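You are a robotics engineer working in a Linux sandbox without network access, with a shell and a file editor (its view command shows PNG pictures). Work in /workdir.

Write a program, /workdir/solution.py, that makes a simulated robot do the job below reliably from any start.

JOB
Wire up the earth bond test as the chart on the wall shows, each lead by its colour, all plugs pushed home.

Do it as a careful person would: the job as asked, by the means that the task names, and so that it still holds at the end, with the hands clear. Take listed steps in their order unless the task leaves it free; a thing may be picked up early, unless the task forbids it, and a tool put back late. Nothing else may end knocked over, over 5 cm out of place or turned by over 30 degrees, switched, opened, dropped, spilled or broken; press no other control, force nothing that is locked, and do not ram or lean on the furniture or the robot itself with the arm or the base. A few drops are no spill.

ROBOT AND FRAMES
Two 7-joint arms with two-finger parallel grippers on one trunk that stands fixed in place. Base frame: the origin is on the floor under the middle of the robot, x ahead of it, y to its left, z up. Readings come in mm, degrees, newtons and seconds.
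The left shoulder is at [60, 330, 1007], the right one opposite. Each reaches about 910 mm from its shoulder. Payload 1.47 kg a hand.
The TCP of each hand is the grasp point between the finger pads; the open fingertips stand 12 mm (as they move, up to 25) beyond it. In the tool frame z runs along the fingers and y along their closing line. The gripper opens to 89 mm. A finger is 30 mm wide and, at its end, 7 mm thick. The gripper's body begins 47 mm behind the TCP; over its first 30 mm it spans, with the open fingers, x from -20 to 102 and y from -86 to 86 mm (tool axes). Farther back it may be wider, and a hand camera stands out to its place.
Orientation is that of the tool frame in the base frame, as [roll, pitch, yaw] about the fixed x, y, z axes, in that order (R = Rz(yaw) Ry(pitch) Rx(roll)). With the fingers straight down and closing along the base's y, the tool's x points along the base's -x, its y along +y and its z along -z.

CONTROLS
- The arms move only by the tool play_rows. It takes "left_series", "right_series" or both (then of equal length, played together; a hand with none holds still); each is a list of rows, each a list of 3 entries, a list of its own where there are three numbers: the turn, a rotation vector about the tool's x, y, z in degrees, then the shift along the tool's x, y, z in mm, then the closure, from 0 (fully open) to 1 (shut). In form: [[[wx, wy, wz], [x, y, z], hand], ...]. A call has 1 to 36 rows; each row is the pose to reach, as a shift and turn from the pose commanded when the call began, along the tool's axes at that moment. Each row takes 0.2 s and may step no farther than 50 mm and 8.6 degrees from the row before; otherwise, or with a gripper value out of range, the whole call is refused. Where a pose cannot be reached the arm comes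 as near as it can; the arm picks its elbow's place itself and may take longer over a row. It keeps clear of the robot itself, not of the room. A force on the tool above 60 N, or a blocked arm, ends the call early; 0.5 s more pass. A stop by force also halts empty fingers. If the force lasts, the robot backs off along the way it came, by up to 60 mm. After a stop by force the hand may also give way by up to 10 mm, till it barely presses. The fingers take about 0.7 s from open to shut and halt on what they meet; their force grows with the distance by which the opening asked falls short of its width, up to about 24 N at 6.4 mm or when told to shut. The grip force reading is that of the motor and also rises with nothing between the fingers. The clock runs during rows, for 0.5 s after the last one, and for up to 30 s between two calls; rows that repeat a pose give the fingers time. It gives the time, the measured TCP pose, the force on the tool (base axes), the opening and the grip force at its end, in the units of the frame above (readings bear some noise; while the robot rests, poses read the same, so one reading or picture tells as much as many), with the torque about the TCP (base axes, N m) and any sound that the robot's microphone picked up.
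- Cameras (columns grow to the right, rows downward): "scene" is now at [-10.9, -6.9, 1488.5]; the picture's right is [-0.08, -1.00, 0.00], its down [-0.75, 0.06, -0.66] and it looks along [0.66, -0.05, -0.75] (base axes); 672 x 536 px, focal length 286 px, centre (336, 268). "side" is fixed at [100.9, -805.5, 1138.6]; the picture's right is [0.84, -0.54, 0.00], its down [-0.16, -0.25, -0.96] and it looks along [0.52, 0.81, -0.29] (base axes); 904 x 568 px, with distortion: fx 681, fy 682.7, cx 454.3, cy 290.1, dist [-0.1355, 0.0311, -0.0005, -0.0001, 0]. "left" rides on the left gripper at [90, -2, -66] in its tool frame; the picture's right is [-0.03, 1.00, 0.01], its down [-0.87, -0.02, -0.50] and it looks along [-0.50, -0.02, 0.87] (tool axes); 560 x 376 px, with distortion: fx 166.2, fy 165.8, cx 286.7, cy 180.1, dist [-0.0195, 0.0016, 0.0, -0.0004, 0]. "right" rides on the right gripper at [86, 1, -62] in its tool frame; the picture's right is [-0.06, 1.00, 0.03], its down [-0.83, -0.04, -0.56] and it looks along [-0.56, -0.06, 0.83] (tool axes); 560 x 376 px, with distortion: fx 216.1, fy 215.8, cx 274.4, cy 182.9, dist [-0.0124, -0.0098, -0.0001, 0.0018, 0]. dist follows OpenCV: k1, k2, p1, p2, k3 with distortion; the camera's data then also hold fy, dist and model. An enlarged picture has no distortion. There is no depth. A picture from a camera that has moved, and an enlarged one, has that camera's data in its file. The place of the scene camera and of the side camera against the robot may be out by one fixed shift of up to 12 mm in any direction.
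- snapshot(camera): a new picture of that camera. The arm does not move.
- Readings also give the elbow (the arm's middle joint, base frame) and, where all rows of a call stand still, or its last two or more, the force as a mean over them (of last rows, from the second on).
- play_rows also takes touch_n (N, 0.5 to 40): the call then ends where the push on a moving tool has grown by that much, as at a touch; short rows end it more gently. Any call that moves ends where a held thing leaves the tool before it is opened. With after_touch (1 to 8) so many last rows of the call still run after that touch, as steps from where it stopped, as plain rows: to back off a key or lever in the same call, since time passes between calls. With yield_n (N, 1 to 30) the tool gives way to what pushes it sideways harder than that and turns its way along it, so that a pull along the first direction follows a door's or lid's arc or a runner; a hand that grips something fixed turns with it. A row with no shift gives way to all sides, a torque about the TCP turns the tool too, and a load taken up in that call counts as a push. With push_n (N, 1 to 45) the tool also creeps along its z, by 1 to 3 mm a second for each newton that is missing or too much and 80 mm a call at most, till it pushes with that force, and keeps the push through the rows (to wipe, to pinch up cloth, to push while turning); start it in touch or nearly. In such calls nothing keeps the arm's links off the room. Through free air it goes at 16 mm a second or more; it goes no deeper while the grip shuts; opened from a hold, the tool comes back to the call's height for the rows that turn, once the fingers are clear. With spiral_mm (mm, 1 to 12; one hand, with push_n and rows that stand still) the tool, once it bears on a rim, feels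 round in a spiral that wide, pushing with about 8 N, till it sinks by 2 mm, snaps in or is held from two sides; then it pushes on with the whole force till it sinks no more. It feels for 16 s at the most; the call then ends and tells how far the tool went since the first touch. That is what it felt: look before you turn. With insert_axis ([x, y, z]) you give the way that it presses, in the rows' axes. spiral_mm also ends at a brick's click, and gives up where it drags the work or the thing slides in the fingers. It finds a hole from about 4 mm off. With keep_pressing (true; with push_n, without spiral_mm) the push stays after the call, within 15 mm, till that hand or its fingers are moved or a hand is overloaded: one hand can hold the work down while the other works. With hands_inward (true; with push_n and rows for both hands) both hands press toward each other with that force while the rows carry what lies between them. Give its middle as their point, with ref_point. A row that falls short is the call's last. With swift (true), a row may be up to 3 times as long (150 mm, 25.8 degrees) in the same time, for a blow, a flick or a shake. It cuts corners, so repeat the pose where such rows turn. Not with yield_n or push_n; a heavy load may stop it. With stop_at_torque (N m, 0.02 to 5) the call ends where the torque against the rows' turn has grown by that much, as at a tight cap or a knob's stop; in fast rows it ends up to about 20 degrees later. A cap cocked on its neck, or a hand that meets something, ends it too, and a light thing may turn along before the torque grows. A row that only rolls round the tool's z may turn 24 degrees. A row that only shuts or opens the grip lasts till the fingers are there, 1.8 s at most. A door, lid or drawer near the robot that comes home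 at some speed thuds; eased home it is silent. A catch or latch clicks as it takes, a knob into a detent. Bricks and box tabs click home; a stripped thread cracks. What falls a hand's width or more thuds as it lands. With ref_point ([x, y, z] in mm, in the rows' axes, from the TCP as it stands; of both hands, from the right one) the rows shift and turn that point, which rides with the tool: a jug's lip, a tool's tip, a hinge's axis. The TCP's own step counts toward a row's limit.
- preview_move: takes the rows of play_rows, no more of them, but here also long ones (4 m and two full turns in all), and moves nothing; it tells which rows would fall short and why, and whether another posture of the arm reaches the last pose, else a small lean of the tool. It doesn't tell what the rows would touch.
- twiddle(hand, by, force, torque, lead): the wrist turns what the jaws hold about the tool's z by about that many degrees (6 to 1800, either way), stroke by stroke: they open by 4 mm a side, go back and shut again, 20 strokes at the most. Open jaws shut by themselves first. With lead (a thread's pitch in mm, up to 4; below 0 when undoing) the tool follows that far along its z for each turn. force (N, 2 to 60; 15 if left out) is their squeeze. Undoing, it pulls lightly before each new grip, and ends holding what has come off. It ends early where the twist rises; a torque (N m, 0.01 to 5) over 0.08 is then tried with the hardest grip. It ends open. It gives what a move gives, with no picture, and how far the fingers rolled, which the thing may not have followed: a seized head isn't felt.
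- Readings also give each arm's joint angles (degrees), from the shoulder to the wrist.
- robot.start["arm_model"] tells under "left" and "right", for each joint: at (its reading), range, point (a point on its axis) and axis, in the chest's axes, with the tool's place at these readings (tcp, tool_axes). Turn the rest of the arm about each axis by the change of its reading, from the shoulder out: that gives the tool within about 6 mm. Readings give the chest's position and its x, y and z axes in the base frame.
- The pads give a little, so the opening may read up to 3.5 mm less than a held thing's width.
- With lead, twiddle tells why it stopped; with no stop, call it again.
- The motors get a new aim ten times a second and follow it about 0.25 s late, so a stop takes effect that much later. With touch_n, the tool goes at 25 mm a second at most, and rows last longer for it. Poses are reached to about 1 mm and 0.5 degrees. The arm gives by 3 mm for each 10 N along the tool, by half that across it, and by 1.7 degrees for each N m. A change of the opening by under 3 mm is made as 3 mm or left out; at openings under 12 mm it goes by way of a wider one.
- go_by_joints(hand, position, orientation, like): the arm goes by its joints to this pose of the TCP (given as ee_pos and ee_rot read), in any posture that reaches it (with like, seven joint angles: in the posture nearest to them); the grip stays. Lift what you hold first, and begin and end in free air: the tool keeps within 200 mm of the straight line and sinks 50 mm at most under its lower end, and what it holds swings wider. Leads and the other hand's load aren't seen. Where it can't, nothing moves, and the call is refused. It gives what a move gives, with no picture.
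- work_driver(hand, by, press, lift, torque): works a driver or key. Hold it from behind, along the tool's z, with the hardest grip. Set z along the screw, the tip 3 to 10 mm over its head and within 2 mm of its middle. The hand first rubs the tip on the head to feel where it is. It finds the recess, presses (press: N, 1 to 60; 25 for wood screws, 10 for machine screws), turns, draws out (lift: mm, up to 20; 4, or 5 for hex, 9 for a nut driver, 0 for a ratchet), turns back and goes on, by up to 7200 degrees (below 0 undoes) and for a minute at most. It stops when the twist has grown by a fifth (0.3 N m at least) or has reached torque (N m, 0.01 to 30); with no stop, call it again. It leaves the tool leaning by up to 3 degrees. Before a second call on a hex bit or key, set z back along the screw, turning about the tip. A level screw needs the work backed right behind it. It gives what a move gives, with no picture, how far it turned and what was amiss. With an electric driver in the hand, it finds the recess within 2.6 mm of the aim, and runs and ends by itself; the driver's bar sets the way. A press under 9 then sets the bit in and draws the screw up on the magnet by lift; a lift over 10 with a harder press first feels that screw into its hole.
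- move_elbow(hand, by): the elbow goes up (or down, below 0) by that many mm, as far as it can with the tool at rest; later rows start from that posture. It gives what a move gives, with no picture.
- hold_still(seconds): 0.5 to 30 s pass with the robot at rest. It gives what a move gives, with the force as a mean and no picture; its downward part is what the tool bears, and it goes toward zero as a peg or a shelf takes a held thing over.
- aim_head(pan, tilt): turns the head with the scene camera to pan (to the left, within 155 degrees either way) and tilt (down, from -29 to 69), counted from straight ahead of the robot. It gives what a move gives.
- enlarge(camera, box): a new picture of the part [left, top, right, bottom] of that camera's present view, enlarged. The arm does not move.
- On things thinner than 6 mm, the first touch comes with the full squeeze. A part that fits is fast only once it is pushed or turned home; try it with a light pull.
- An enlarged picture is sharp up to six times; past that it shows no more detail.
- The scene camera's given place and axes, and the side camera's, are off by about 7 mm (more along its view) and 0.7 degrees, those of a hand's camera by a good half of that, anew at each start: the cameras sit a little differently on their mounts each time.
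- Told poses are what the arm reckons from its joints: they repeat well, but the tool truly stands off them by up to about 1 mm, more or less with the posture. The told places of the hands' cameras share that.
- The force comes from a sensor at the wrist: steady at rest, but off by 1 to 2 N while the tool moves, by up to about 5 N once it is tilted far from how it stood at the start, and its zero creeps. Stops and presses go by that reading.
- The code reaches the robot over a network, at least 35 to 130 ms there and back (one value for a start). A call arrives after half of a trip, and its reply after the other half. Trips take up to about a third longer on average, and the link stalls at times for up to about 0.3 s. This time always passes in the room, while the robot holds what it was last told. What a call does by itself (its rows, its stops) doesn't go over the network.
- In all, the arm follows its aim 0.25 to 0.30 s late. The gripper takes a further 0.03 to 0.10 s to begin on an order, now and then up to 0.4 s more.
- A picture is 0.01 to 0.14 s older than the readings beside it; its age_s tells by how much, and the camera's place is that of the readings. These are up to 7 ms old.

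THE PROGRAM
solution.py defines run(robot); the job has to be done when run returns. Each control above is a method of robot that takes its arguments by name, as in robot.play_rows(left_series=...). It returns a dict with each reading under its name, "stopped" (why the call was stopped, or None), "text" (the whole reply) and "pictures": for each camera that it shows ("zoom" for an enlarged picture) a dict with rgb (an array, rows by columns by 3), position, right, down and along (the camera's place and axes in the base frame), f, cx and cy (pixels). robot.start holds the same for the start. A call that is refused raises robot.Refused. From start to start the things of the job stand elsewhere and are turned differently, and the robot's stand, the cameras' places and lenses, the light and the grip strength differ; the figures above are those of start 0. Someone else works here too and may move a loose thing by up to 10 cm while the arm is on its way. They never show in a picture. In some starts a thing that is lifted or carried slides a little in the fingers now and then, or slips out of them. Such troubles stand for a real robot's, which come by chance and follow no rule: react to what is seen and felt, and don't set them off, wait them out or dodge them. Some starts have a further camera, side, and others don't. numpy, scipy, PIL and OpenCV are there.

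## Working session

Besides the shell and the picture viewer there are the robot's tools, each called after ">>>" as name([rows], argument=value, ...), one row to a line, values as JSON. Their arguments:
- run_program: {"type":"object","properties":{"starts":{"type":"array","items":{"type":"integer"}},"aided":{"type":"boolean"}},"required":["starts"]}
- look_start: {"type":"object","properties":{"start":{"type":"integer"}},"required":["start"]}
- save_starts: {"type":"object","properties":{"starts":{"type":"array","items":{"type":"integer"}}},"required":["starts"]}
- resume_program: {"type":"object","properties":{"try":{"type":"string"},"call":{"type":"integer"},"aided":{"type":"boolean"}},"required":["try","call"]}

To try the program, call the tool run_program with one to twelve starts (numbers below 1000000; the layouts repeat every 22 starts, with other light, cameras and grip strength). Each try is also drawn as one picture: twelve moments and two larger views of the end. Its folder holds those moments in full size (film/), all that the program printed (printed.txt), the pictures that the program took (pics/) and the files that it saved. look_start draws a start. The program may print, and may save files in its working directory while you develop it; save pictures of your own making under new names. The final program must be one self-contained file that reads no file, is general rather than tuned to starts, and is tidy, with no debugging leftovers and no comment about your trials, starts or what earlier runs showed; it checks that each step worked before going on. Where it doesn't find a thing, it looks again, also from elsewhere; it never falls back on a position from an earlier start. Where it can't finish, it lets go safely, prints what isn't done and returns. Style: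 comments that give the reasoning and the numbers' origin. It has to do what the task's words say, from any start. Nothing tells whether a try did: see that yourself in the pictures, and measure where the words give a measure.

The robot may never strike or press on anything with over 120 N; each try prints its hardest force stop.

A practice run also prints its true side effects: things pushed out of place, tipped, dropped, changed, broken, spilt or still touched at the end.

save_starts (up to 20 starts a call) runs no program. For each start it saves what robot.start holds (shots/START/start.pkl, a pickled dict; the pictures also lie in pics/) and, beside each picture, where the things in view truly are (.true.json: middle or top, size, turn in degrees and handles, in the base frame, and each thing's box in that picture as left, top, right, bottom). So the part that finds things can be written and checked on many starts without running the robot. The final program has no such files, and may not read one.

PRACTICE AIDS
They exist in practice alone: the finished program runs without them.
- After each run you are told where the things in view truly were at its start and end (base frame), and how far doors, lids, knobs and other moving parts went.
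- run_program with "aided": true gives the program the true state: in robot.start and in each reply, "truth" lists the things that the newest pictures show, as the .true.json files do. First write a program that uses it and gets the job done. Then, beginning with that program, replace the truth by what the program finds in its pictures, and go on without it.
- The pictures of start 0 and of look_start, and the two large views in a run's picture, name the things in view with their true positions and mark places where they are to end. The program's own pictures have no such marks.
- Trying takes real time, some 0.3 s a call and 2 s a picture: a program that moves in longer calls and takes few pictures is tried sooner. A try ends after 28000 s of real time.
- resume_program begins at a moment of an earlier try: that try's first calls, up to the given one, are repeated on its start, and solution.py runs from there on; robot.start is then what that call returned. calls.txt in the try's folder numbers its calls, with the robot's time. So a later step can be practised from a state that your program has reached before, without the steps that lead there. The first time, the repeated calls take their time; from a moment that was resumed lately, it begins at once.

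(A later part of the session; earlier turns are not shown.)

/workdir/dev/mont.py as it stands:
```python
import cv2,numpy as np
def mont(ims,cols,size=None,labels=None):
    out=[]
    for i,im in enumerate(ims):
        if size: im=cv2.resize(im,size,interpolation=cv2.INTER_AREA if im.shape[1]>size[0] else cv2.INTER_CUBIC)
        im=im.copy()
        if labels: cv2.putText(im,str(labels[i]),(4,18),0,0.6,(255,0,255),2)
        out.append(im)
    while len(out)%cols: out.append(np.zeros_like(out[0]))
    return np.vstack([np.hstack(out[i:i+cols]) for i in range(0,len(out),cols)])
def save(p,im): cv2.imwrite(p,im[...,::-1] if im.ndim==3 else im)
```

View /workdir/view/m1.png

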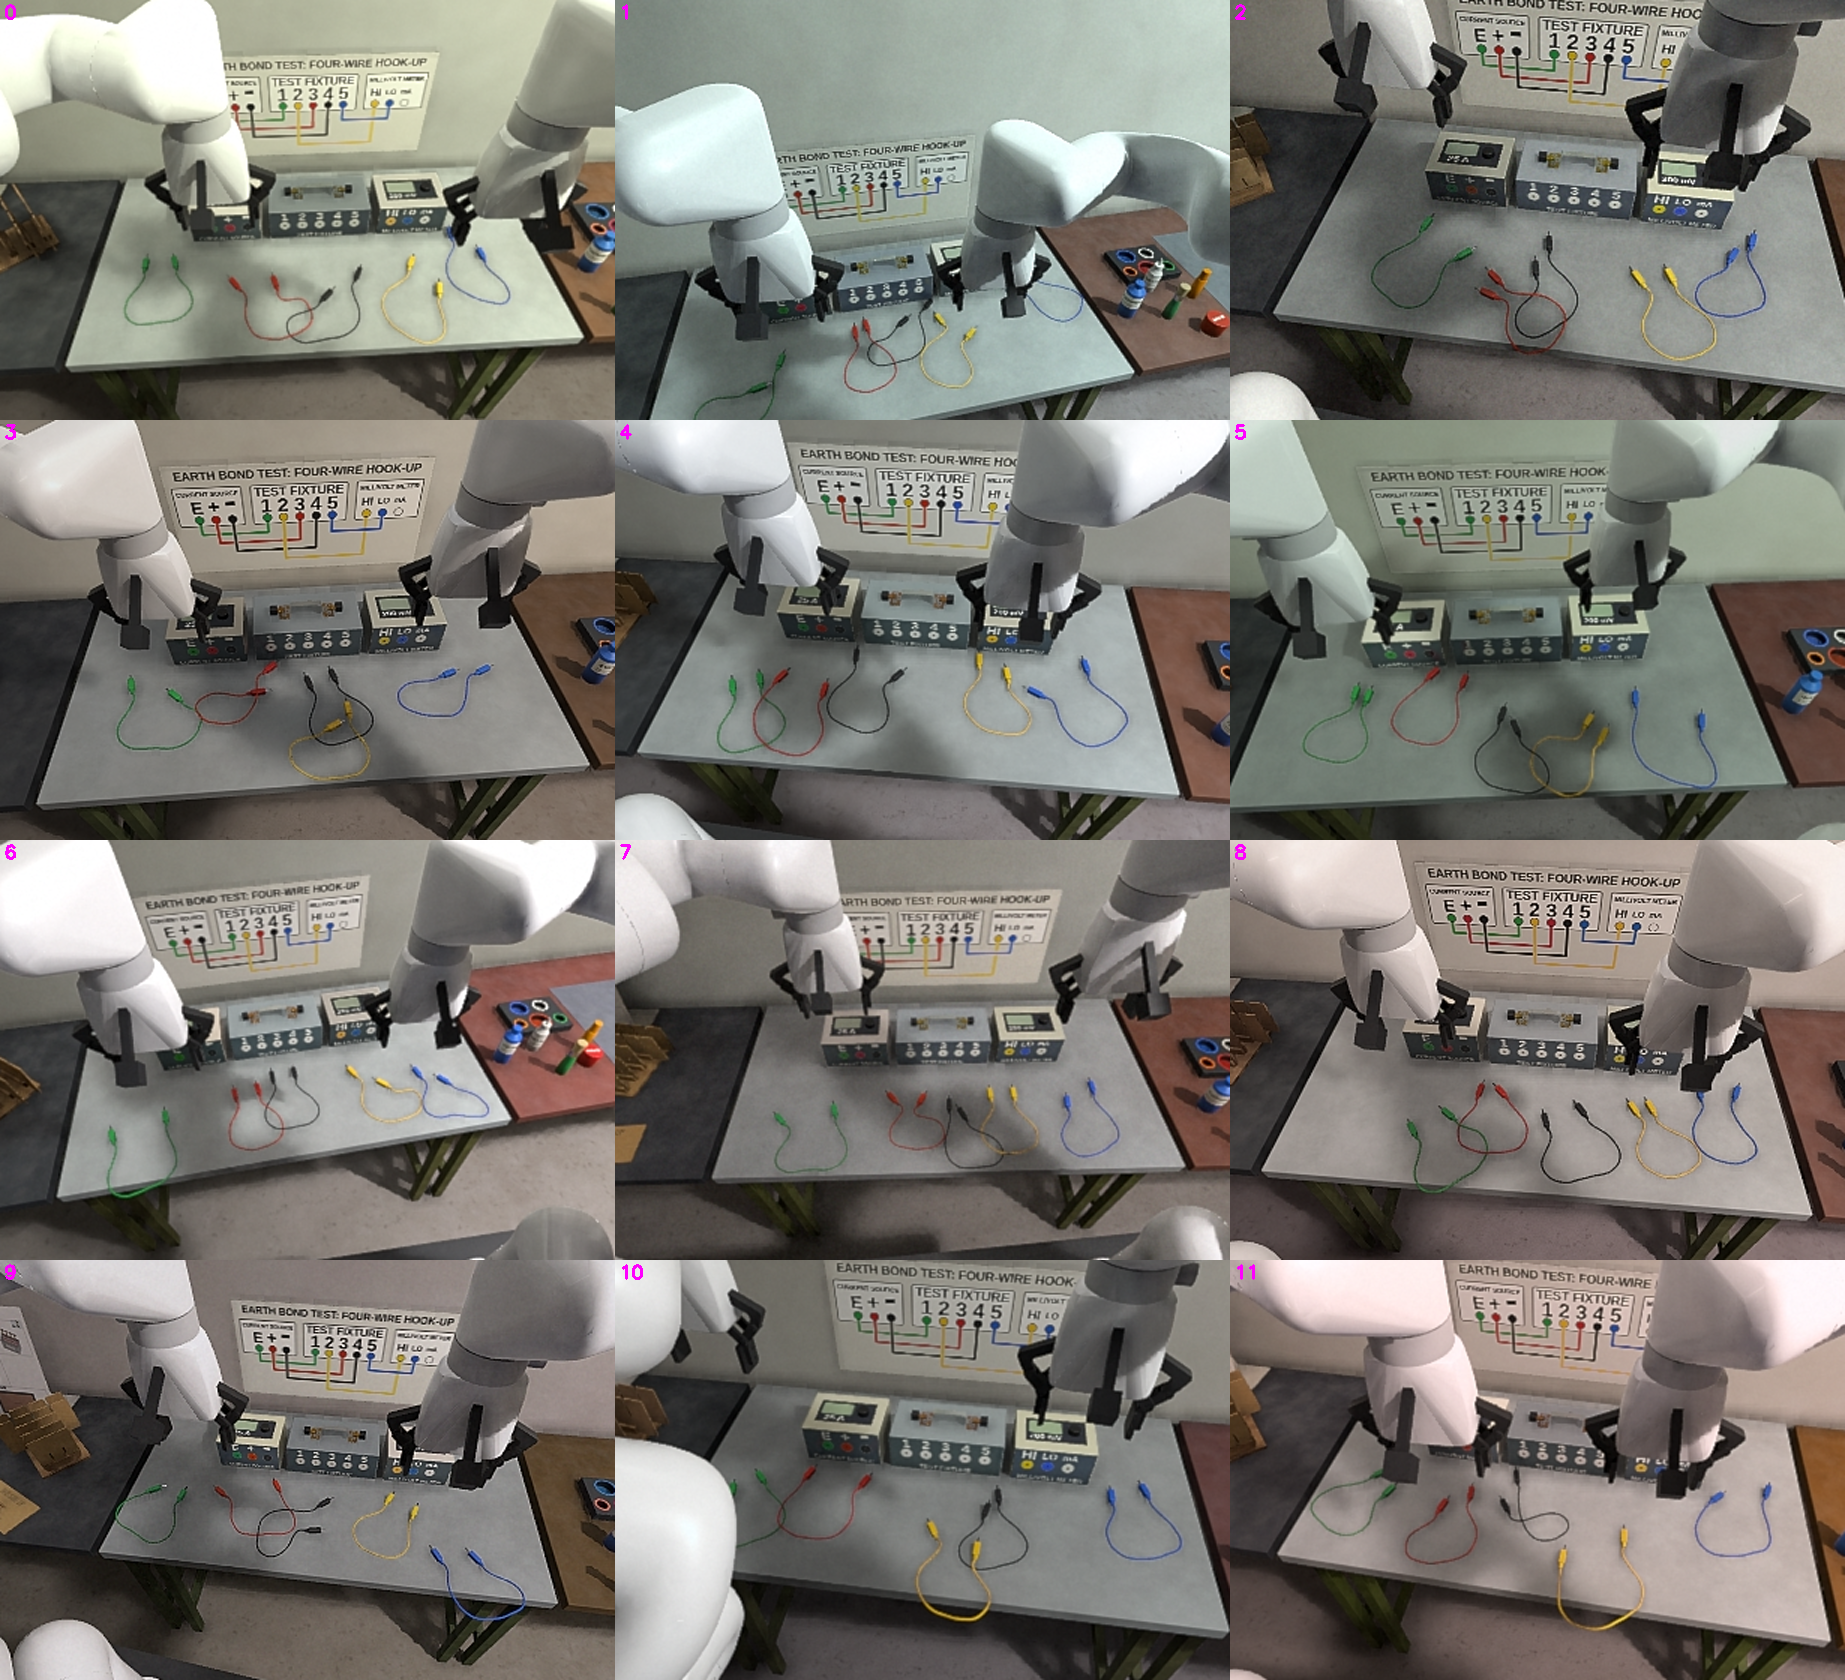

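View /workdir/view/m3.png

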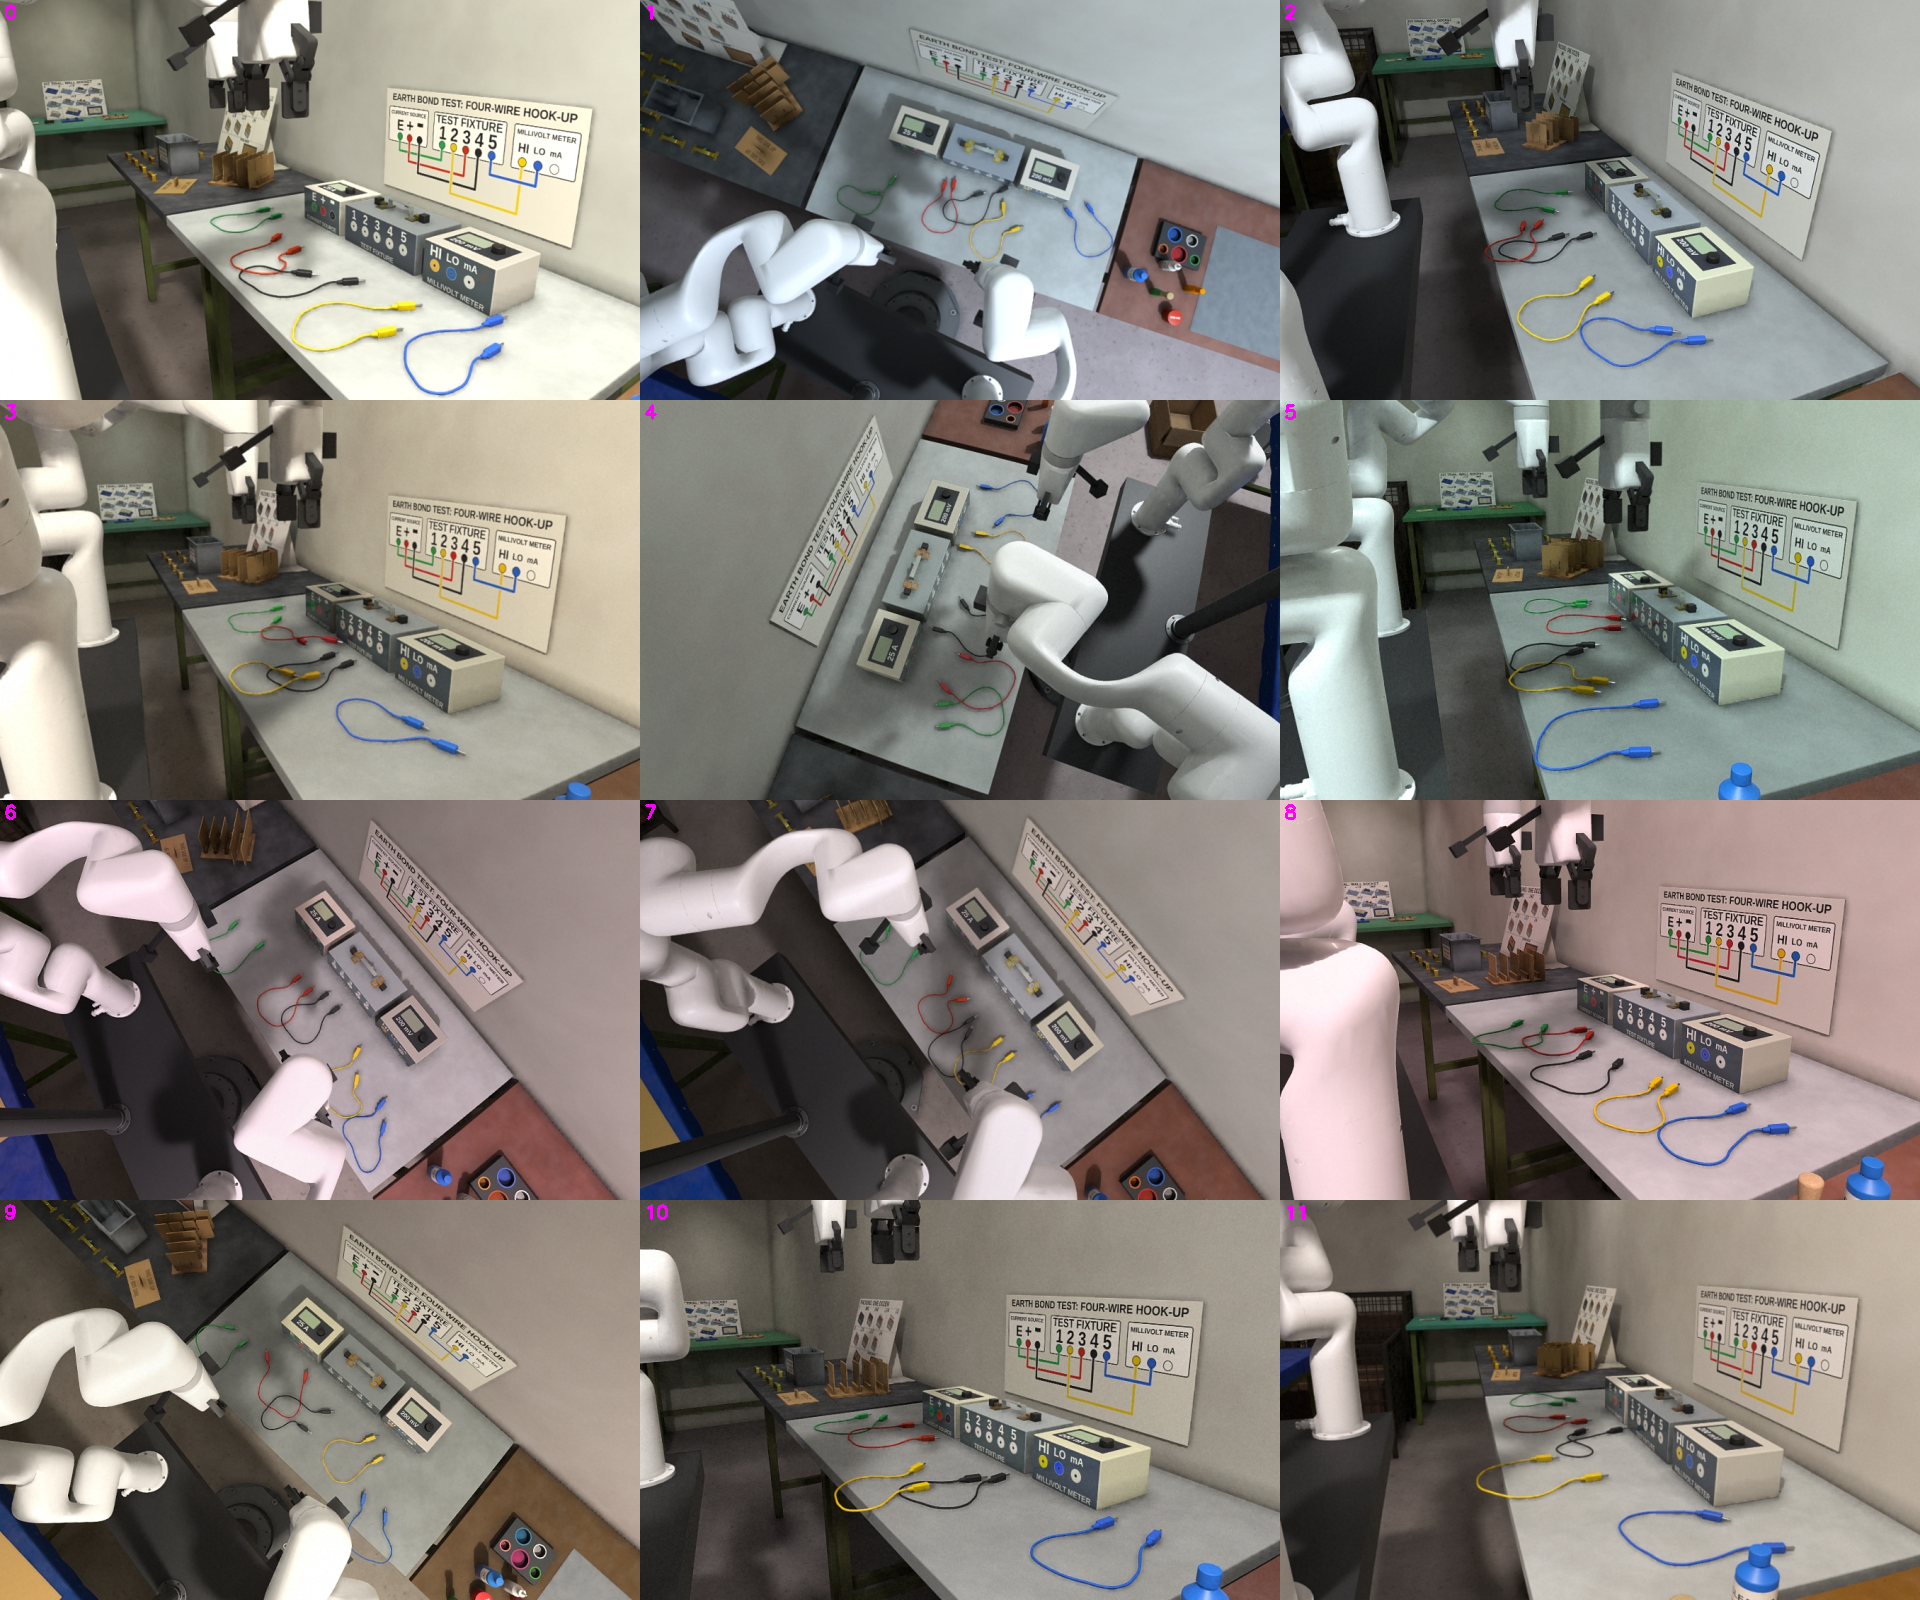

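```bash
cd /workdir; python3 - <<'E'
import json,glob
for s in range(40):
    th={}
    for f in glob.glob(f'shots/{s}/pics/*.true.json'):
        for t in json.load(open(f))['things']:
            th[(t['name'],tuple(t['centre']))]=t
    print(s,' | '.join(f"{k[0][:3]} {int(k[1][0])},{int(k[1][1])},{int(k[1][2])} y{int(t['yaw']+90)}"+(f" t{t['tilt']}" if t.get('tilt')!=90 else '') for k,t in sorted(th.items(),key=lambda a:-a[0][1][1]) if 'plug' in k[0]), {tuple(t['size']) for t in th.values() if 'size' in t},{k[0] for k in th if 'plug' not in k[0] and 'lead' not in k[0]} or '')
E
cat > solution.py <<'E'
import numpy as np
def run(robot):
    print(robot.start.get('truth'))
    r=robot.go_by_joints(hand='left',position=[350,480,1080],orientation=[180,0,180]); print(r['text'])
    r=robot.go_by_joints(hand='right',position=[350,-480,1080],orientation=[180,0,180]); print(r['text'])
    r=robot.aim_head(pan=-4,tilt=42); print(r['text'],r['pictures'].keys())
    r=robot.snapshot(camera='scene'); print(r)
    r=robot.enlarge(camera='scene',box=[250,150,440,300]); print(r)
    r=robot.enlarge(camera='scene',box=[290,220,402,310]); print(r['text'])
    r=robot.enlarge(camera='side',box=[590,310,770,430]); print(r['text'])
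    r=robot.enlarge(camera='side',box=[500,410,620,500]); print(r['text'])
    r=robot.go_by_joints(hand='right',position=[640,-80,830],orientation=[180,0,180]); print(r['text'])
    r=robot.snapshot(camera='right'); print(r['text'])
    r=robot.enlarge(camera='right',box=[180,150,380,330]); print(r)
    r=robot.snapshot(camera='side'); print(r['text'])
    r=robot.play_rows(right_series=[[[0,0,0],[0,0,0],0.86]]); print(r['text'],r['pictures'].keys())
    r=robot.snapshot(camera='right'); print(r['text'])
    r=robot.snapshot(camera='side'); print(r['text'])
    r=robot.preview_move(right_series=[[[0,0,0],[-400,0,0],0.86]]); print(r)
E
```

```text
0 gre 632,310,749 y2 | gre 634,247,749 y17 | red 566,113,749 y35 | red 564,25,749 y14 | bla 522,-85,749 y-43 t88 | bla 576,-158,749 y-24 | yel 600,-282,749 y-26 | yel 522,-324,749 y-14 | blu 683,-395,749 y-6 | blu 615,-445,749 y4 {(12.0, 12.0, 54.0)} 
1 gre 487,259,738 y-70 | gre 551,226,738 y-9 | red 611,66,738 y7 | red 628,40,738 y15 t89 | bla 632,-50,738 y-47 | bla 682,-117,738 y-38 | yel 630,-136,738 y25 | yel 579,-205,738 y-43 | blu 704,-335,738 y62 | blu 747,-393,738 y59 {(12.0, 12.0, 54.0)} 
2 gre 549,371,748 y-12 | gre 490,275,748 y-41 | red 412,212,748 y73 | red 450,209,748 y52 | bla 485,138,748 y15 | bla 547,124,748 y13 | yel 499,-49,748 y38 | yel 515,-106,748 y27 | blu 586,-222,748 y-25 | blu 629,-260,748 y-13 {(12.0, 12.0, 54.0)} 
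3 gre 551,359,754 y18 | gre 521,264,754 y49 | red 525,87,754 y-81 | red 591,65,755 y-42 t85 | bla 551,-14,754 y19 | yel 441,-65,754 y-58 t89 | bla 569,-67,754 y19 | yel 482,-93,754 y7 t89 | blu 568,-318,754 y-67 | blu 576,-394,754 y-62 {(12.0, 12.0, 54.0)} 
4 gre 439,481,744 y26 | gre 463,431,744 y26 | red 476,387,745 y-23 t87 | red 456,290,744 y-1 | bla 554,245,744 y6 | bla 512,145,744 y-35 | yel 577,-21,744 y4 | yel 546,-82,744 y12 | blu 507,-138,744 y64 | blu 592,-248,744 y11 {(12.0, 12.0, 54.0)} 
5 gre 563,306,756 y-7 | gre 550,280,756 y-13 | red 594,147,756 y-44 | red 566,84,756 y-21 | bla 475,10,756 y-21 | bla 441,-12,756 y16 | yel 437,-158,756 y-38 | yel 402,-180,756 y-37 | blu 481,-263,756 y-14 | blu 410,-378,756 y-20 {(12.0, 12.0, 54.0)} 
6 gre 489,366,745 y18 | gre 524,252,745 y11 | red 566,91,745 y9 | red 574,35,746 y10 t89 | bla 608,-3,745 y4 | bla 612,-59,745 y4 | yel 594,-202,745 y26 | yel 547,-267,745 y44 | blu 568,-363,745 y16 | blu 536,-417,745 y40 {(12.0, 12.0, 54.0)} 
7 gre 487,291,752 y39 | gre 501,166,752 y11 | red 524,32,752 y34 | red 513,-41,752 y-32 | bla 491,-103,752 y-7 | bla 463,-128,752 y21 | yel 512,-205,752 y-3 | yel 509,-261,752 y-3 | blu 472,-382,752 y-12 | blu 510,-455,752 y-6 {(12.0, 12.0, 54.0)} 
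8 gre 446,320,740 y37 | gre 490,259,740 y55 | red 557,205,740 y-6 | red 558,162,740 y45 | bla 497,61,740 y20 | bla 531,-7,740 y37 | yel 546,-113,740 y30 | yel 553,-148,740 y25 | blu 605,-253,740 y1 | blu 612,-329,740 y-20 {(12.0, 12.0, 54.0)} 
9 gre 547,536,738 y-49 | gre 545,463,738 y-2 | red 575,376,738 y58 | red 627,242,738 y37 | bla 510,116,738 y-75 | bla 598,109,738 y-42 | yel 645,-44,738 y-21 | yel 618,-107,738 y-13 | blu 505,-160,738 y35 | blu 517,-243,738 y43 {(12.0, 12.0, 54.0)} 
10 gre 558,578,747 y20 | gre 604,540,747 y50 | red 640,445,747 y-11 | red 646,327,747 y-14 | yel 560,165,747 y34 | bla 633,74,747 y-6 | yel 534,74,747 y4 | bla 676,57,747 y14 | blu 732,-161,747 y7 | blu 764,-224,747 y24 {(12.0, 12.0, 54.0)} 
11 gre 633,430,744 y-48 | gre 587,398,744 y-25 | red 561,279,744 y-18 | red 600,229,744 y2 | bla 575,155,744 y31 t89 | bla 656,141,744 y13 | yel 464,27,744 y-6 | yel 523,-86,744 y0 | blu 642,-277,744 y-46 | blu 671,-381,744 y-20 {(12.0, 12.0, 54.0)} 
12 gre 618,399,748 y1 | gre 718,332,748 y34 | red 569,237,748 y3 | red 549,176,748 y39 | bla 539,56,748 y19 | bla 593,0,748 y9 | yel 597,-34,748 y20 | yel 580,-114,748 y14 | blu 576,-233,748 y33 | blu 588,-326,748 y16 {(12.0, 12.0, 54.0)} 
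13 gre 597,365,739 y-9 | gre 575,310,739 y20 | red 490,295,739 y34 t89 | red 578,195,739 y45 | bla 527,62,739 y28 | bla 590,36,739 y45 | yel 573,-77,739 y20 | yel 536,-124,739 y14 | blu 646,-159,739 y-7 | blu 623,-204,739 y32 {(12.0, 12.0, 54.0)} 
14 gre 643,598,750 y7 | gre 613,533,750 y-19 | red 488,300,750 y23 | bla 596,223,750 y-1 | red 495,200,750 y27 | bla 520,125,750 y-60 | yel 599,64,750 y33 | yel 550,-92,750 y-15 | blu 638,-230,750 y37 | blu 716,-280,750 y51 {(12.0, 12.0, 54.0)} 
15 gre 516,406,754 y-18 | gre 494,374,754 y-14 | red 614,255,754 y30 | red 632,184,754 y-17 | bla 680,31,754 y-6 | yel 543,28,754 y13 | bla 648,-55,754 y-24 | yel 542,-66,754 y-5 | blu 679,-202,754 y17 | blu 733,-290,754 y2 {(12.0, 12.0, 54.0)} 
16 gre 694,520,737 y17 | gre 684,413,737 y34 | red 532,243,737 y-24 | red 550,225,737 y-7 | bla 587,40,737 y20 | bla 554,-22,737 y7 | yel 581,-144,737 y15 | blu 460,-174,737 y264 t89 | yel 578,-242,737 y-19 | blu 513,-292,737 y-76 {(12.0, 12.0, 54.0)} 
17 gre 447,409,738 y11 | gre 533,379,738 y4 | red 527,282,738 y-2 | red 591,236,738 y-11 | bla 549,198,738 y10 | bla 580,97,738 y-14 | yel 497,57,738 y48 | yel 510,-38,738 y3 | blu 638,-165,738 y7 | blu 685,-228,738 y6 {(12.0, 12.0, 54.0)} 
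18 gre 504,390,743 y49 | gre 528,342,743 y21 | red 568,197,743 y-48 | red 541,183,743 y-34 | bla 510,151,743 y46 | bla 520,91,743 y44 | yel 478,-39,743 y56 | yel 518,-110,743 y46 | blu 613,-266,743 y-29 | blu 497,-346,743 y-47 {(12.0, 12.0, 54.0)} 
19 gre 626,361,751 y38 | gre 682,338,751 y29 | red 529,219,751 y-10 | red 512,109,751 y-39 | bla 506,57,751 y-46 | bla 564,-8,751 y7 | yel 539,-145,751 y-22 | yel 442,-194,751 y-46 | blu 517,-329,751 y-56 | blu 517,-458,751 y-51 {(12.0, 12.0, 54.0)} 
20 gre 454,435,741 y40 | gre 526,322,741 y41 | red 450,172,741 y8 | red 492,156,742 y16 | bla 552,60,741 y-30 | bla 511,58,741 y-16 | yel 512,15,741 y8 | yel 456,-47,741 y2 | blu 464,-158,741 y33 | blu 422,-267,741 y8 {(12.0, 12.0, 54.0)} 
21 gre 575,391,754 y3 | gre 648,298,754 y10 | red 557,133,754 y19 | red 530,37,754 y43 | bla 499,-31,754 y39 | bla 534,-74,754 y39 | yel 560,-186,754 y-23 | yel 550,-215,754 y9 | blu 629,-476,754 y-38 | blu 605,-483,754 y-21 {(12.0, 12.0, 54.0)} 
22 gre 632,310,749 y3 | gre 634,247,749 y15 | red 565,113,749 y34 | red 564,26,749 y14 | bla 523,-86,749 y-42 t88 | bla 576,-157,749 y-26 | yel 600,-282,749 y-26 | yel 523,-324,749 y-15 | blu 683,-395,749 y-5 | blu 618,-447,749 y1 {(12.0, 12.0, 54.0)} 
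23 gre 488,259,738 y-70 | gre 551,225,738 y-10 | red 612,66,738 y7 | red 628,40,738 y15 t89 | bla 632,-50,738 y-47 | bla 681,-117,738 y-37 | yel 629,-141,738 y22 | yel 579,-209,738 y-43 | blu 703,-335,738 y62 | blu 747,-393,738 y59 {(12.0, 12.0, 54.0)} 
24 gre 549,371,748 y-12 | gre 491,275,748 y-40 | red 413,212,748 y74 | red 450,209,748 y53 | bla 485,138,748 y15 | bla 544,126,748 y15 | yel 500,-49,748 y38 | yel 515,-106,748 y27 | blu 599,-212,748 y-15 | blu 625,-255,748 y-9 {(12.0, 12.0, 54.0)} 
25 gre 551,360,754 y15 | gre 520,263,754 y52 | red 526,87,754 y-82 | red 590,66,755 y-42 t84 | bla 551,-14,754 y19 | yel 441,-65,754 y-59 t89 | bla 569,-67,754 y19 | yel 482,-93,754 y7 t89 | blu 568,-318,754 y-67 | blu 578,-395,754 y-67 {(12.0, 12.0, 54.0)} 
26 gre 439,481,744 y26 | gre 463,431,744 y26 | red 476,386,745 y-23 t88 | red 456,290,744 y-1 | bla 556,246,744 y7 | bla 507,147,744 y-42 | yel 578,-21,744 y2 | yel 546,-82,744 y12 | blu 505,-138,744 y71 | blu 592,-247,744 y11 {(12.0, 12.0, 54.0)} 
27 gre 561,305,756 y-2 | gre 550,280,756 y-13 | red 594,148,756 y-46 | red 564,84,756 y-15 | bla 475,9,756 y-24 | bla 440,-12,756 y16 | yel 436,-154,756 y-34 | yel 402,-180,756 y-37 | blu 481,-263,756 y-14 | blu 409,-376,756 y-14 {(12.0, 12.0, 54.0)} 
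28 gre 490,367,745 y19 | gre 525,252,745 y11 | red 566,91,745 y9 | red 574,35,746 y10 t89 | bla 608,-3,745 y4 | bla 612,-59,745 y4 | yel 594,-201,745 y25 | yel 550,-264,745 y43 | blu 568,-363,745 y15 | blu 536,-417,745 y41 {(12.0, 12.0, 54.0)} 
29 gre 487,291,752 y39 | gre 501,166,752 y15 | red 524,32,752 y37 | red 507,-42,752 y-39 | bla 491,-104,752 y-10 | bla 463,-129,752 y21 | yel 512,-205,752 y-3 | yel 509,-261,752 y-3 | blu 470,-381,752 y-20 | blu 510,-455,752 y-6 {(12.0, 12.0, 54.0)} 
30 gre 447,321,740 y36 | gre 494,257,740 y51 | red 557,207,740 y-3 | red 558,162,740 y44 | bla 497,61,740 y22 | bla 531,-7,740 y33 | yel 545,-113,740 y30 | yel 554,-148,740 y27 | blu 605,-253,740 y2 | blu 612,-330,740 y-17 {(12.0, 12.0, 54.0)} 
31 gre 549,536,738 y-46 | gre 547,462,738 y-6 | red 577,376,738 y55 | red 627,242,738 y36 | bla 598,110,738 y-42 | bla 511,110,738 y-73 | yel 646,-44,738 y-21 | yel 619,-108,738 y-13 | blu 505,-161,738 y36 | blu 520,-240,738 y40 {(12.0, 12.0, 54.0)} 
32 gre 560,578,747 y22 | gre 604,541,747 y47 | red 640,445,747 y-9 | red 646,327,747 y-14 | yel 560,165,747 y33 | bla 636,75,747 y-2 | yel 534,74,747 y4 | bla 676,57,747 y14 | blu 733,-162,747 y9 | blu 764,-223,747 y21 {(12.0, 12.0, 54.0)} 
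33 gre 632,431,744 y-49 | gre 587,399,744 y-25 | red 560,279,744 y-20 | red 600,229,744 y3 | bla 575,156,744 y30 t89 | bla 655,144,744 y15 | yel 464,27,744 y-7 | yel 523,-86,744 y0 | blu 641,-277,744 y-49 | blu 672,-381,744 y-21 {(12.0, 12.0, 54.0)} 
34 gre 618,399,748 y0 | gre 718,332,748 y34 | red 568,236,748 y2 | red 547,176,748 y39 | bla 539,56,748 y19 | bla 593,-2,748 y7 | yel 597,-34,748 y20 | yel 579,-115,748 y15 | blu 576,-233,748 y33 | blu 588,-325,748 y17 {(12.0, 12.0, 54.0)} 
35 gre 597,365,739 y-5 | gre 578,310,739 y13 | red 488,301,739 y34 t88 | red 581,197,739 y38 | bla 531,64,739 y34 | bla 594,34,739 y42 | yel 572,-71,739 y22 | yel 540,-129,739 y14 | blu 646,-159,739 y-2 | blu 625,-202,739 y24 {(12.0, 12.0, 54.0)} 
36 gre 641,599,750 y11 | gre 612,534,750 y-24 | red 487,300,750 y17 | bla 598,221,750 y7 | red 495,200,750 y25 | bla 512,129,750 y-68 | yel 598,66,750 y44 | yel 550,-92,750 y-14 | blu 636,-232,750 y31 | blu 716,-280,750 y54 {(12.0, 12.0, 54.0)} 
37 gre 516,406,754 y-18 | gre 493,374,754 y-14 | red 618,253,754 y29 | red 632,184,754 y-17 | bla 680,31,754 y-6 | yel 543,28,754 y13 | bla 648,-54,754 y-24 | yel 542,-66,754 y-5 | blu 679,-201,754 y17 | blu 733,-290,754 y2 {(12.0, 12.0, 54.0)} 
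38 gre 693,521,737 y19 | gre 687,413,737 y27 | red 533,243,737 y-25 | red 550,225,737 y-7 | bla 586,39,737 y18 | bla 559,-20,737 y16 | yel 584,-146,737 y9 | blu 462,-175,737 y266 t89 | yel 575,-242,737 y-20 | blu 517,-291,737 y-73 t89 {(12.0, 12.0, 54.0)} 
39 gre 447,409,738 y11 | gre 534,378,738 y2 | red 515,292,738 y5 | red 591,238,738 y-8 | bla 549,198,738 y12 | bla 579,97,738 y-14 | yel 496,55,738 y48 | yel 511,-38,738 y3 | blu 638,-165,738 y7 | blu 685,-228,738 y5 {(12.0, 12.0, 54.0)} 
```

>>> run_program(starts=[0], aided=true)

```text
start 0: the program ran to its end; ended at 14 s after 16 calls; force stops 0; side effects: none; picture: runs/003_start0/film.png
truly, at the start (base frame, mm): green lead middle [530.0, 266.0, 745.0]; green plug middle [632.0, 310.0, 749.0], turned -88.0 degrees; green plug middle [634.0, 247.0, 749.0], turned -73.0 degrees; red lead middle [477.0, 22.0, 747.0]; red plug middle [566.0, 113.0, 749.0], turned -55.0 degrees; red plug middle [564.0, 25.0, 749.0], turned -76.0 degrees; black lead middle [462.0, -78.0, 746.0]; black plug middle [522.0, -85.0, 749.0], turned -133.0 degrees; black plug middle [576.0, -158.0, 749.0], turned -114.0 degrees; yellow lead middle [469.0, -253.0, 745.0]; yellow plug middle [600.0, -282.0, 749.0], turned -116.0 degrees; yellow plug middle [522.0, -324.0, 749.0], turned -104.0 degrees; blue lead middle [547.0, -410.0, 745.0]; blue plug middle [683.0, -395.0, 749.0], turned -96.0 degrees; blue plug middle [615.0, -445.0, 749.0], turned -86.0 degrees
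truly, at the end (base frame, mm): green lead middle [530.0, 266.0, 745.0]; green plug middle [632.0, 310.0, 749.0], turned -88.0 degrees; green plug middle [634.0, 247.0, 749.0], turned -73.0 degrees; red lead middle [477.0, 22.0, 747.0]; red plug middle [566.0, 113.0, 749.0], turned -55.0 degrees; red plug middle [564.0, 25.0, 749.0], turned -76.0 degrees; black lead middle [462.0, -78.0, 746.0]; black plug middle [522.0, -85.0, 749.0], turned -133.0 degrees; black plug middle [576.0, -158.0, 749.0], turned -114.0 degrees; yellow lead middle [469.0, -253.0, 745.0]; yellow plug middle [600.0, -282.0, 749.0], turned -116.0 degrees; yellow plug middle [522.0, -324.0, 749.0], turned -104.0 degrees; blue lead middle [547.0, -410.0, 745.0]; blue plug middle [683.0, -395.0, 749.0], turned -96.0 degrees; blue plug middle [615.0, -445.0, 749.0], turned -86.0 degrees; card cover middle [506.0, 696.0, 757.0], turned -122.0 degrees
ast pose from here)', 'truth': [{'name': 'green lead', 'centre': [530.0, 266.0, 745.0], 'corners': [[610.0, 240.0, 749.0], [607.0, 309.0, 749.0], [487.0, 318.0, 745.0], [495.0, 208.0, 745.0]], 'top_z': 749.0}, {'name': 'green plug', 'centre': [632.0, 310.0, 749.0], 'size': [12.0, 12.0, 54.0], 'yaw': -88.0, 'tilt': 90, 'foot_top_z': [743.0, 755.0]}, {'name': 'green plug', 'centre': [634.0, 247.0, 749.0], 'size': [12.0, 12.0, 54.0], 'yaw': -73.0, 'tilt': 90, 'foot_top_z': [743.0, 755.0]}, {'name': 'red lead', 'centre': [477.0, 22.0, 747.0], 'corners': [[545.0, 98.0, 749.0], [439.0, 67.0, 745.0], [445.0, -36.0, 750.0], [505.0, -37.0, 751.0]], 'top_z': 752.0}, {'name': 'red plug', 'centre': [566.0, 113.0, 749.0], 'size': [12.0, 12.0, 54.0], 'yaw': -55.0, 'tilt': 90, 'foot_top_z': [743.0, 755.0]}, {'name': 'red plug', 'centre': [564.0, 25.0, 749.0], 'size':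 [12.0, 12.0, 54.0], 'yaw': -76.0, 'tilt': 90, 'foot_top_z': [743.0, 755.0]}, {'name': 'black lead', 'centre': [462.0, -78.0, 746.0], 'corners': [[553.0, -148.0, 749.0], [462.0, 2.0, 745.0], [414.0, -28.0, 745.0], [462.0, -144.0, 745.0]], 'top_z': 750.0}, {'name': 'black plug', 'centre': [522.0, -85.0, 749.0], 'size': [12.0, 12.0, 54.0], 'yaw': -133.0, 'tilt': 88, 'foot_top_z': [742.0, 756.0]}, {'name': 'black plug', 'centre': [576.0, -158.0, 749.0], 'size': [12.0, 12.0, 54.0], 'yaw': -114.0, 'tilt': 90, 'foot_top_z': [743.0, 755.0]}, {'name': 'yellow lead', 'centre': [469.0, -253.0, 745.0], 'corners': [[577.0, -271.0, 749.0], [493.0, -196.0, 745.0], [398.0, -262.0, 745.0], [431.0, -311.0, 745.0]], 'top_z': 749.0}, {'name': 'yellow plug', 'centre': [600.0, -282.0, 749.0], 'size': [12.0, 12.0, 54.0], 'yaw': -116.0, 'tilt': 90, 'foot_top_z': [743.0, 755.0]}, {'name': 'yellow plug', 'centre': [522.0, -324.0, 749.0], 'size': [12.0, 12.0, 54.0], 'yaw': -104.0, 'tilt': 90, 'foot_top_z': [743.0, 755.0]}, {'name': 'blue lead', 'centre': [547.0, -410.0, 745.0], 'corners': [[659.0, -392.0, 749.0], [566.0, -354.0, 745.0], [478.0, -443.0, 745.0], [502.0, -471.0, 745.0]], 'top_z': 749.0}, {'name': 'blue plug', 'centre': [683.0, -395.0, 749.0], 'size': [12.0, 12.0, 54.0], 'yaw': -96.0, 'tilt': 90, 'foot_top_z': [743.0, 755.0]}, {'name': 'blue plug', 'centre': [615.0, -445.0, 749.0], 'size': [12.0, 12.0, 54.0], 'yaw': -86.0, 'tilt': 90, 'foot_top_z': [743.0, 755.0]}, {'name': 'card cover', 'centre': [506.0, 696.0, 757.0], 'size': [176.0, 94.0, 29.0], 'yaw': -122.0, 'tilt': 0, 'foot_top_z': [743.0, 772.0]}], 'pictures': {}}
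```

```bash
cd /workdir; ls runs/003_start0 runs/003_start0/pics; cat runs/003_start0/calls.txt | cut -c1-200; cut -c1-420 runs/003_start0/printed.txt | grep -v '^ *\[\|^ *\.\.\.\|^$\|^left_\|^chest\|^head' | head -120; cat runs/003_start0/pics/*zoom.json
```

```text
runs/003_start0:
calls.txt
film
film.png
pics
printed.txt
solution.py

runs/003_start0/pics:
000_left.json
000_left.png
000_right.json
000_right.png
000_scene.json
000_scene.png
000_side.json
000_side.png
005_scene.json
005_scene.png
006_zoom.json
006_zoom.png
007_zoom.json
007_zoom.png
008_zoom.json
008_zoom.png
009_zoom.json
009_zoom.png
011_right.json
011_right.png
012_zoom.json
012_zoom.png
013_side.json
013_side.png
016_right.json
016_right.png
017_side.json
017_side.png
1 5.8 s go_by_joints
2 7.8 s go_by_joints
3 8.9 s aim_head
4 8.9 s snapshot
5 9.0 s enlarge
6 9.0 s enlarge
7 9.1 s enlarge
8 9.1 s enlarge
9 12.7 s go_by_joints
10 12.8 s snapshot
11 12.8 s enlarge
12 12.9 s snapshot
13 14.3 s play_rows
14 14.3 s snapshot
15 14.4 s snapshot
16 14.4 s preview_move
time: 5.8
right_ee_pos: [370.6, -277.1, 1085.2]
right_ee_rot: [-180.0, 0.0, -180.0]
right_force: [0.1, 0.2, -0.1]
right_wrist_torque: [-0.03, 0.02, -0.02]
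right_finger_gap: 88.8
right_grasp_force: 0.1
right_joint angles: [62.1, -41.9, -34.6, 125.3, -22.3, 91.1, -145.6]
right_elbow: [9.9, -488.2, 1254.0]
time: 7.8
right_ee_pos: [350.7, -478.7, 1079.8]
right_ee_rot: [-180.0, 0.2, -179.8]
right_force: [0.0, 0.1, 0.0]
right_wrist_torque: [-0.02, -0.01, 0.01]
right_finger_gap: 88.8
right_grasp_force: 0.1
right_joint angles: [51.8, -56.7, -45.5, 122.7, -37.5, 101.1, -166.2]
right_elbow: [-50.0, -530.0, 1198.9]
time: 8.9
right_ee_pos: [350.7, -478.7, 1079.8]
right_ee_rot: [-180.0, 0.2, -179.9]
right_force: [0.0, 0.2, 0.0]
right_wrist_torque: [-0.03, 0.0, 0.0]
right_finger_gap: 88.8
right_grasp_force: 0.2
right_joint angles: [51.8, -56.7, -45.5, 122.7, -37.5, 101.1, -166.2]
right_elbow: [-50.0, -530.0, 1198.9]
{'stopped': None, 'text': 'taken', 'taken': '', 'truth': [{'name': 'green lead', 'centre': [530.0, 266.0, 745.0], 'corners': [[610.0, 240.0, 749.0], [607.0, 309.0, 749.0], [487.0, 318.0, 745.0], [495.0, 208.0, 745.0]], 'top_z': 749.0}, {'name': 'green plug', 'centre': [632.0, 310.0, 749.0], 'size': [12.0, 12.0, 54.0], 'yaw': -88.0, 'tilt': 90, 'foot_top_z': [743.0, 755.0]}, {'name': 'green plug', 'centre': [634.0, 24
{'stopped': None, 'text': '3.54 times; it has an f, cx and cy of its own', '3.54 times; it has an f, cx and cy of its own': '', 'truth': [{'name': 'green lead', 'centre': [530.0, 266.0, 745.0], 'corners': [[610.0, 240.0, 749.0], [607.0, 309.0, 749.0], [487.0, 318.0, 745.0], [495.0, 208.0, 745.0]], 'top_z': 749.0}, {'name': 'green plug', 'centre': [632.0, 310.0, 749.0], 'size': [12.0, 12.0, 54.0], 'yaw': -88.0, 'tilt'
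5.96 times; it has an f, cx and cy of its own
4.57 times; it has an f, cx and cy of its own
6.08 times; it has an f, cx and cy of its own
time: 12.7
right_ee_pos: [639.7, -79.5, 830.1]
right_ee_rot: [-179.8, -0.1, -179.9]
right_force: [0.0, 0.2, -0.1]
right_wrist_torque: [-0.04, 0.0, 0.0]
right_finger_gap: 88.8
right_grasp_force: 0.0
right_joint angles: [-5.0, 47.1, 40.3, 82.2, -32.4, 62.7, -138.8]
right_elbow: [304.3, -317.0, 1177.0]
taken
{'stopped': None, 'text': '2.06 times; it has an f, cx and cy of its own', '2.06 times; it has an f, cx and cy of its own': '', 'truth': [{'name': 'green lead', 'centre': [530.0, 266.0, 745.0], 'corners': [[610.0, 240.0, 749.0], [607.0, 309.0, 749.0], [487.0, 318.0, 745.0], [495.0, 208.0, 745.0]], 'top_z': 749.0}, {'name': 'green plug', 'centre': [632.0, 310.0, 749.0], 'size': [12.0, 12.0, 54.0], 'yaw': -88.0, 'tilt'
taken
time: 14.3
right_ee_pos: [639.9, -80.7, 830.3]
right_ee_rot: [-179.8, 0.0, 180.0]
right_force: [0.1, 0.1, -0.2]
right_mean force: [0.08, 0.1, -0.11]
right_wrist_torque: [-0.02, 0.02, 0.0]
right_finger_gap: 12.8
right_grasp_force: 0.0
right_joint angles: [-5.2, 47.0, 40.3, 82.3, -32.4, 62.7, -138.9]
right_elbow: [303.9, -317.9, 1177.1]
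right joints allow a turn about the tool's z of: [350.0, -40.0]
taken
taken
{'stopped': None, 'text': 'right hand would fall short: row 1 (row 1: the arm is stretched; short by 304.0 mm and 0.0 degrees; no clear posture reaches the last pose from here)', 'right hand would fall short': 'row 1 (row 1: the arm is stretched; short by 304.0 mm and 0.0 degrees; no clear posture reaches the last pose from here)', 'truth': [{'name': 'green lead', 'centre': [530.0, 266.0, 745.0], 'corners': [[610.0, 
{"position": [-3.6, -6.7, 1500.0], "right": [-0.0686, -0.9976, 0.0], "down": [-0.6668, 0.0458, -0.7439], "along": [0.7421, -0.051, -0.6683], "f": 1011.6, "cx": 304.2, "cy": 420.1, "age_s": 0.045}{"position": [-3.6, -6.7, 1500.0], "right": [-0.0686, -0.9976, 0.0], "down": [-0.6667, 0.0458, -0.7439], "along": [0.7421, -0.051, -0.6683], "f": 1703.4, "cx": 276.4, "cy": 285.9, "age_s": 0.029}{"position": [100.9, -805.5, 1138.6], "right": [0.8424, -0.5389, 0.0], "down": [-0.1577, -0.2465, -0.9562], "along": [0.5153, 0.8055, -0.2926], "f": 3112.9, "cx": -608.1, "cy": -91.3, "age_s": 0.017}{"position": [100.9, -805.5, 1138.6], "right": [0.8424, -0.5389, 0.0], "down": [-0.1577, -0.2465, -0.9562], "along": [0.5153, 0.8055, -0.2926], "f": 4142.6, "cx": -202.9, "cy": -731.4, "age_s": 0.034}{"position": [554.3, -78.3, 892.0], "right": [0.0634, 0.9974, -0.0333], "down": [0.8275, -0.034, 0.5605], "along": [0.5579, -0.063, -0.8275], "f": 444.3, "cx": 269.0, "cy": 67.8, "age_s": 0.029}
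```

```bash
cd /workdir; cat > dev/show.py <<'E'
import sys,cv2,numpy as np
sys.path.insert(0,'/workdir/dev')
from mont import *
out=sys.argv[1];cols=int(sys.argv[2]);w,h=map(int,sys.argv[3].split('x'))
ims=[]
for f in sys.argv[4:]:
    im=cv2.imread(f)[...,::-1]
    s=min(w/im.shape[1],h/im.shape[0])
    im=cv2.resize(im,None,fx=s,fy=s,interpolation=cv2.INTER_AREA if s<1 else cv2.INTER_CUBIC)
    c=np.zeros((h,w,3),np.uint8);c[:im.shape[0],:im.shape[1]]=im[:h,:w];ims.append(c)
save(out,mont(ims,cols,None,[f.split('/')[-1][:-4] for f in sys.argv[4:]]))
E
cd runs/003_start0/pics; python3 /workdir/dev/show.py /workdir/view/a.png 2 800x540 005_scene.png 006_zoom.png 007_zoom.png 008_zoom.png;python3 /workdir/dev/show.py /workdir/view/b.png 2 800x520 009_zoom.png 011_right.png 012_zoom.png 013_side.png 016_right.png 017_side.png
```

```text
(no output)
```

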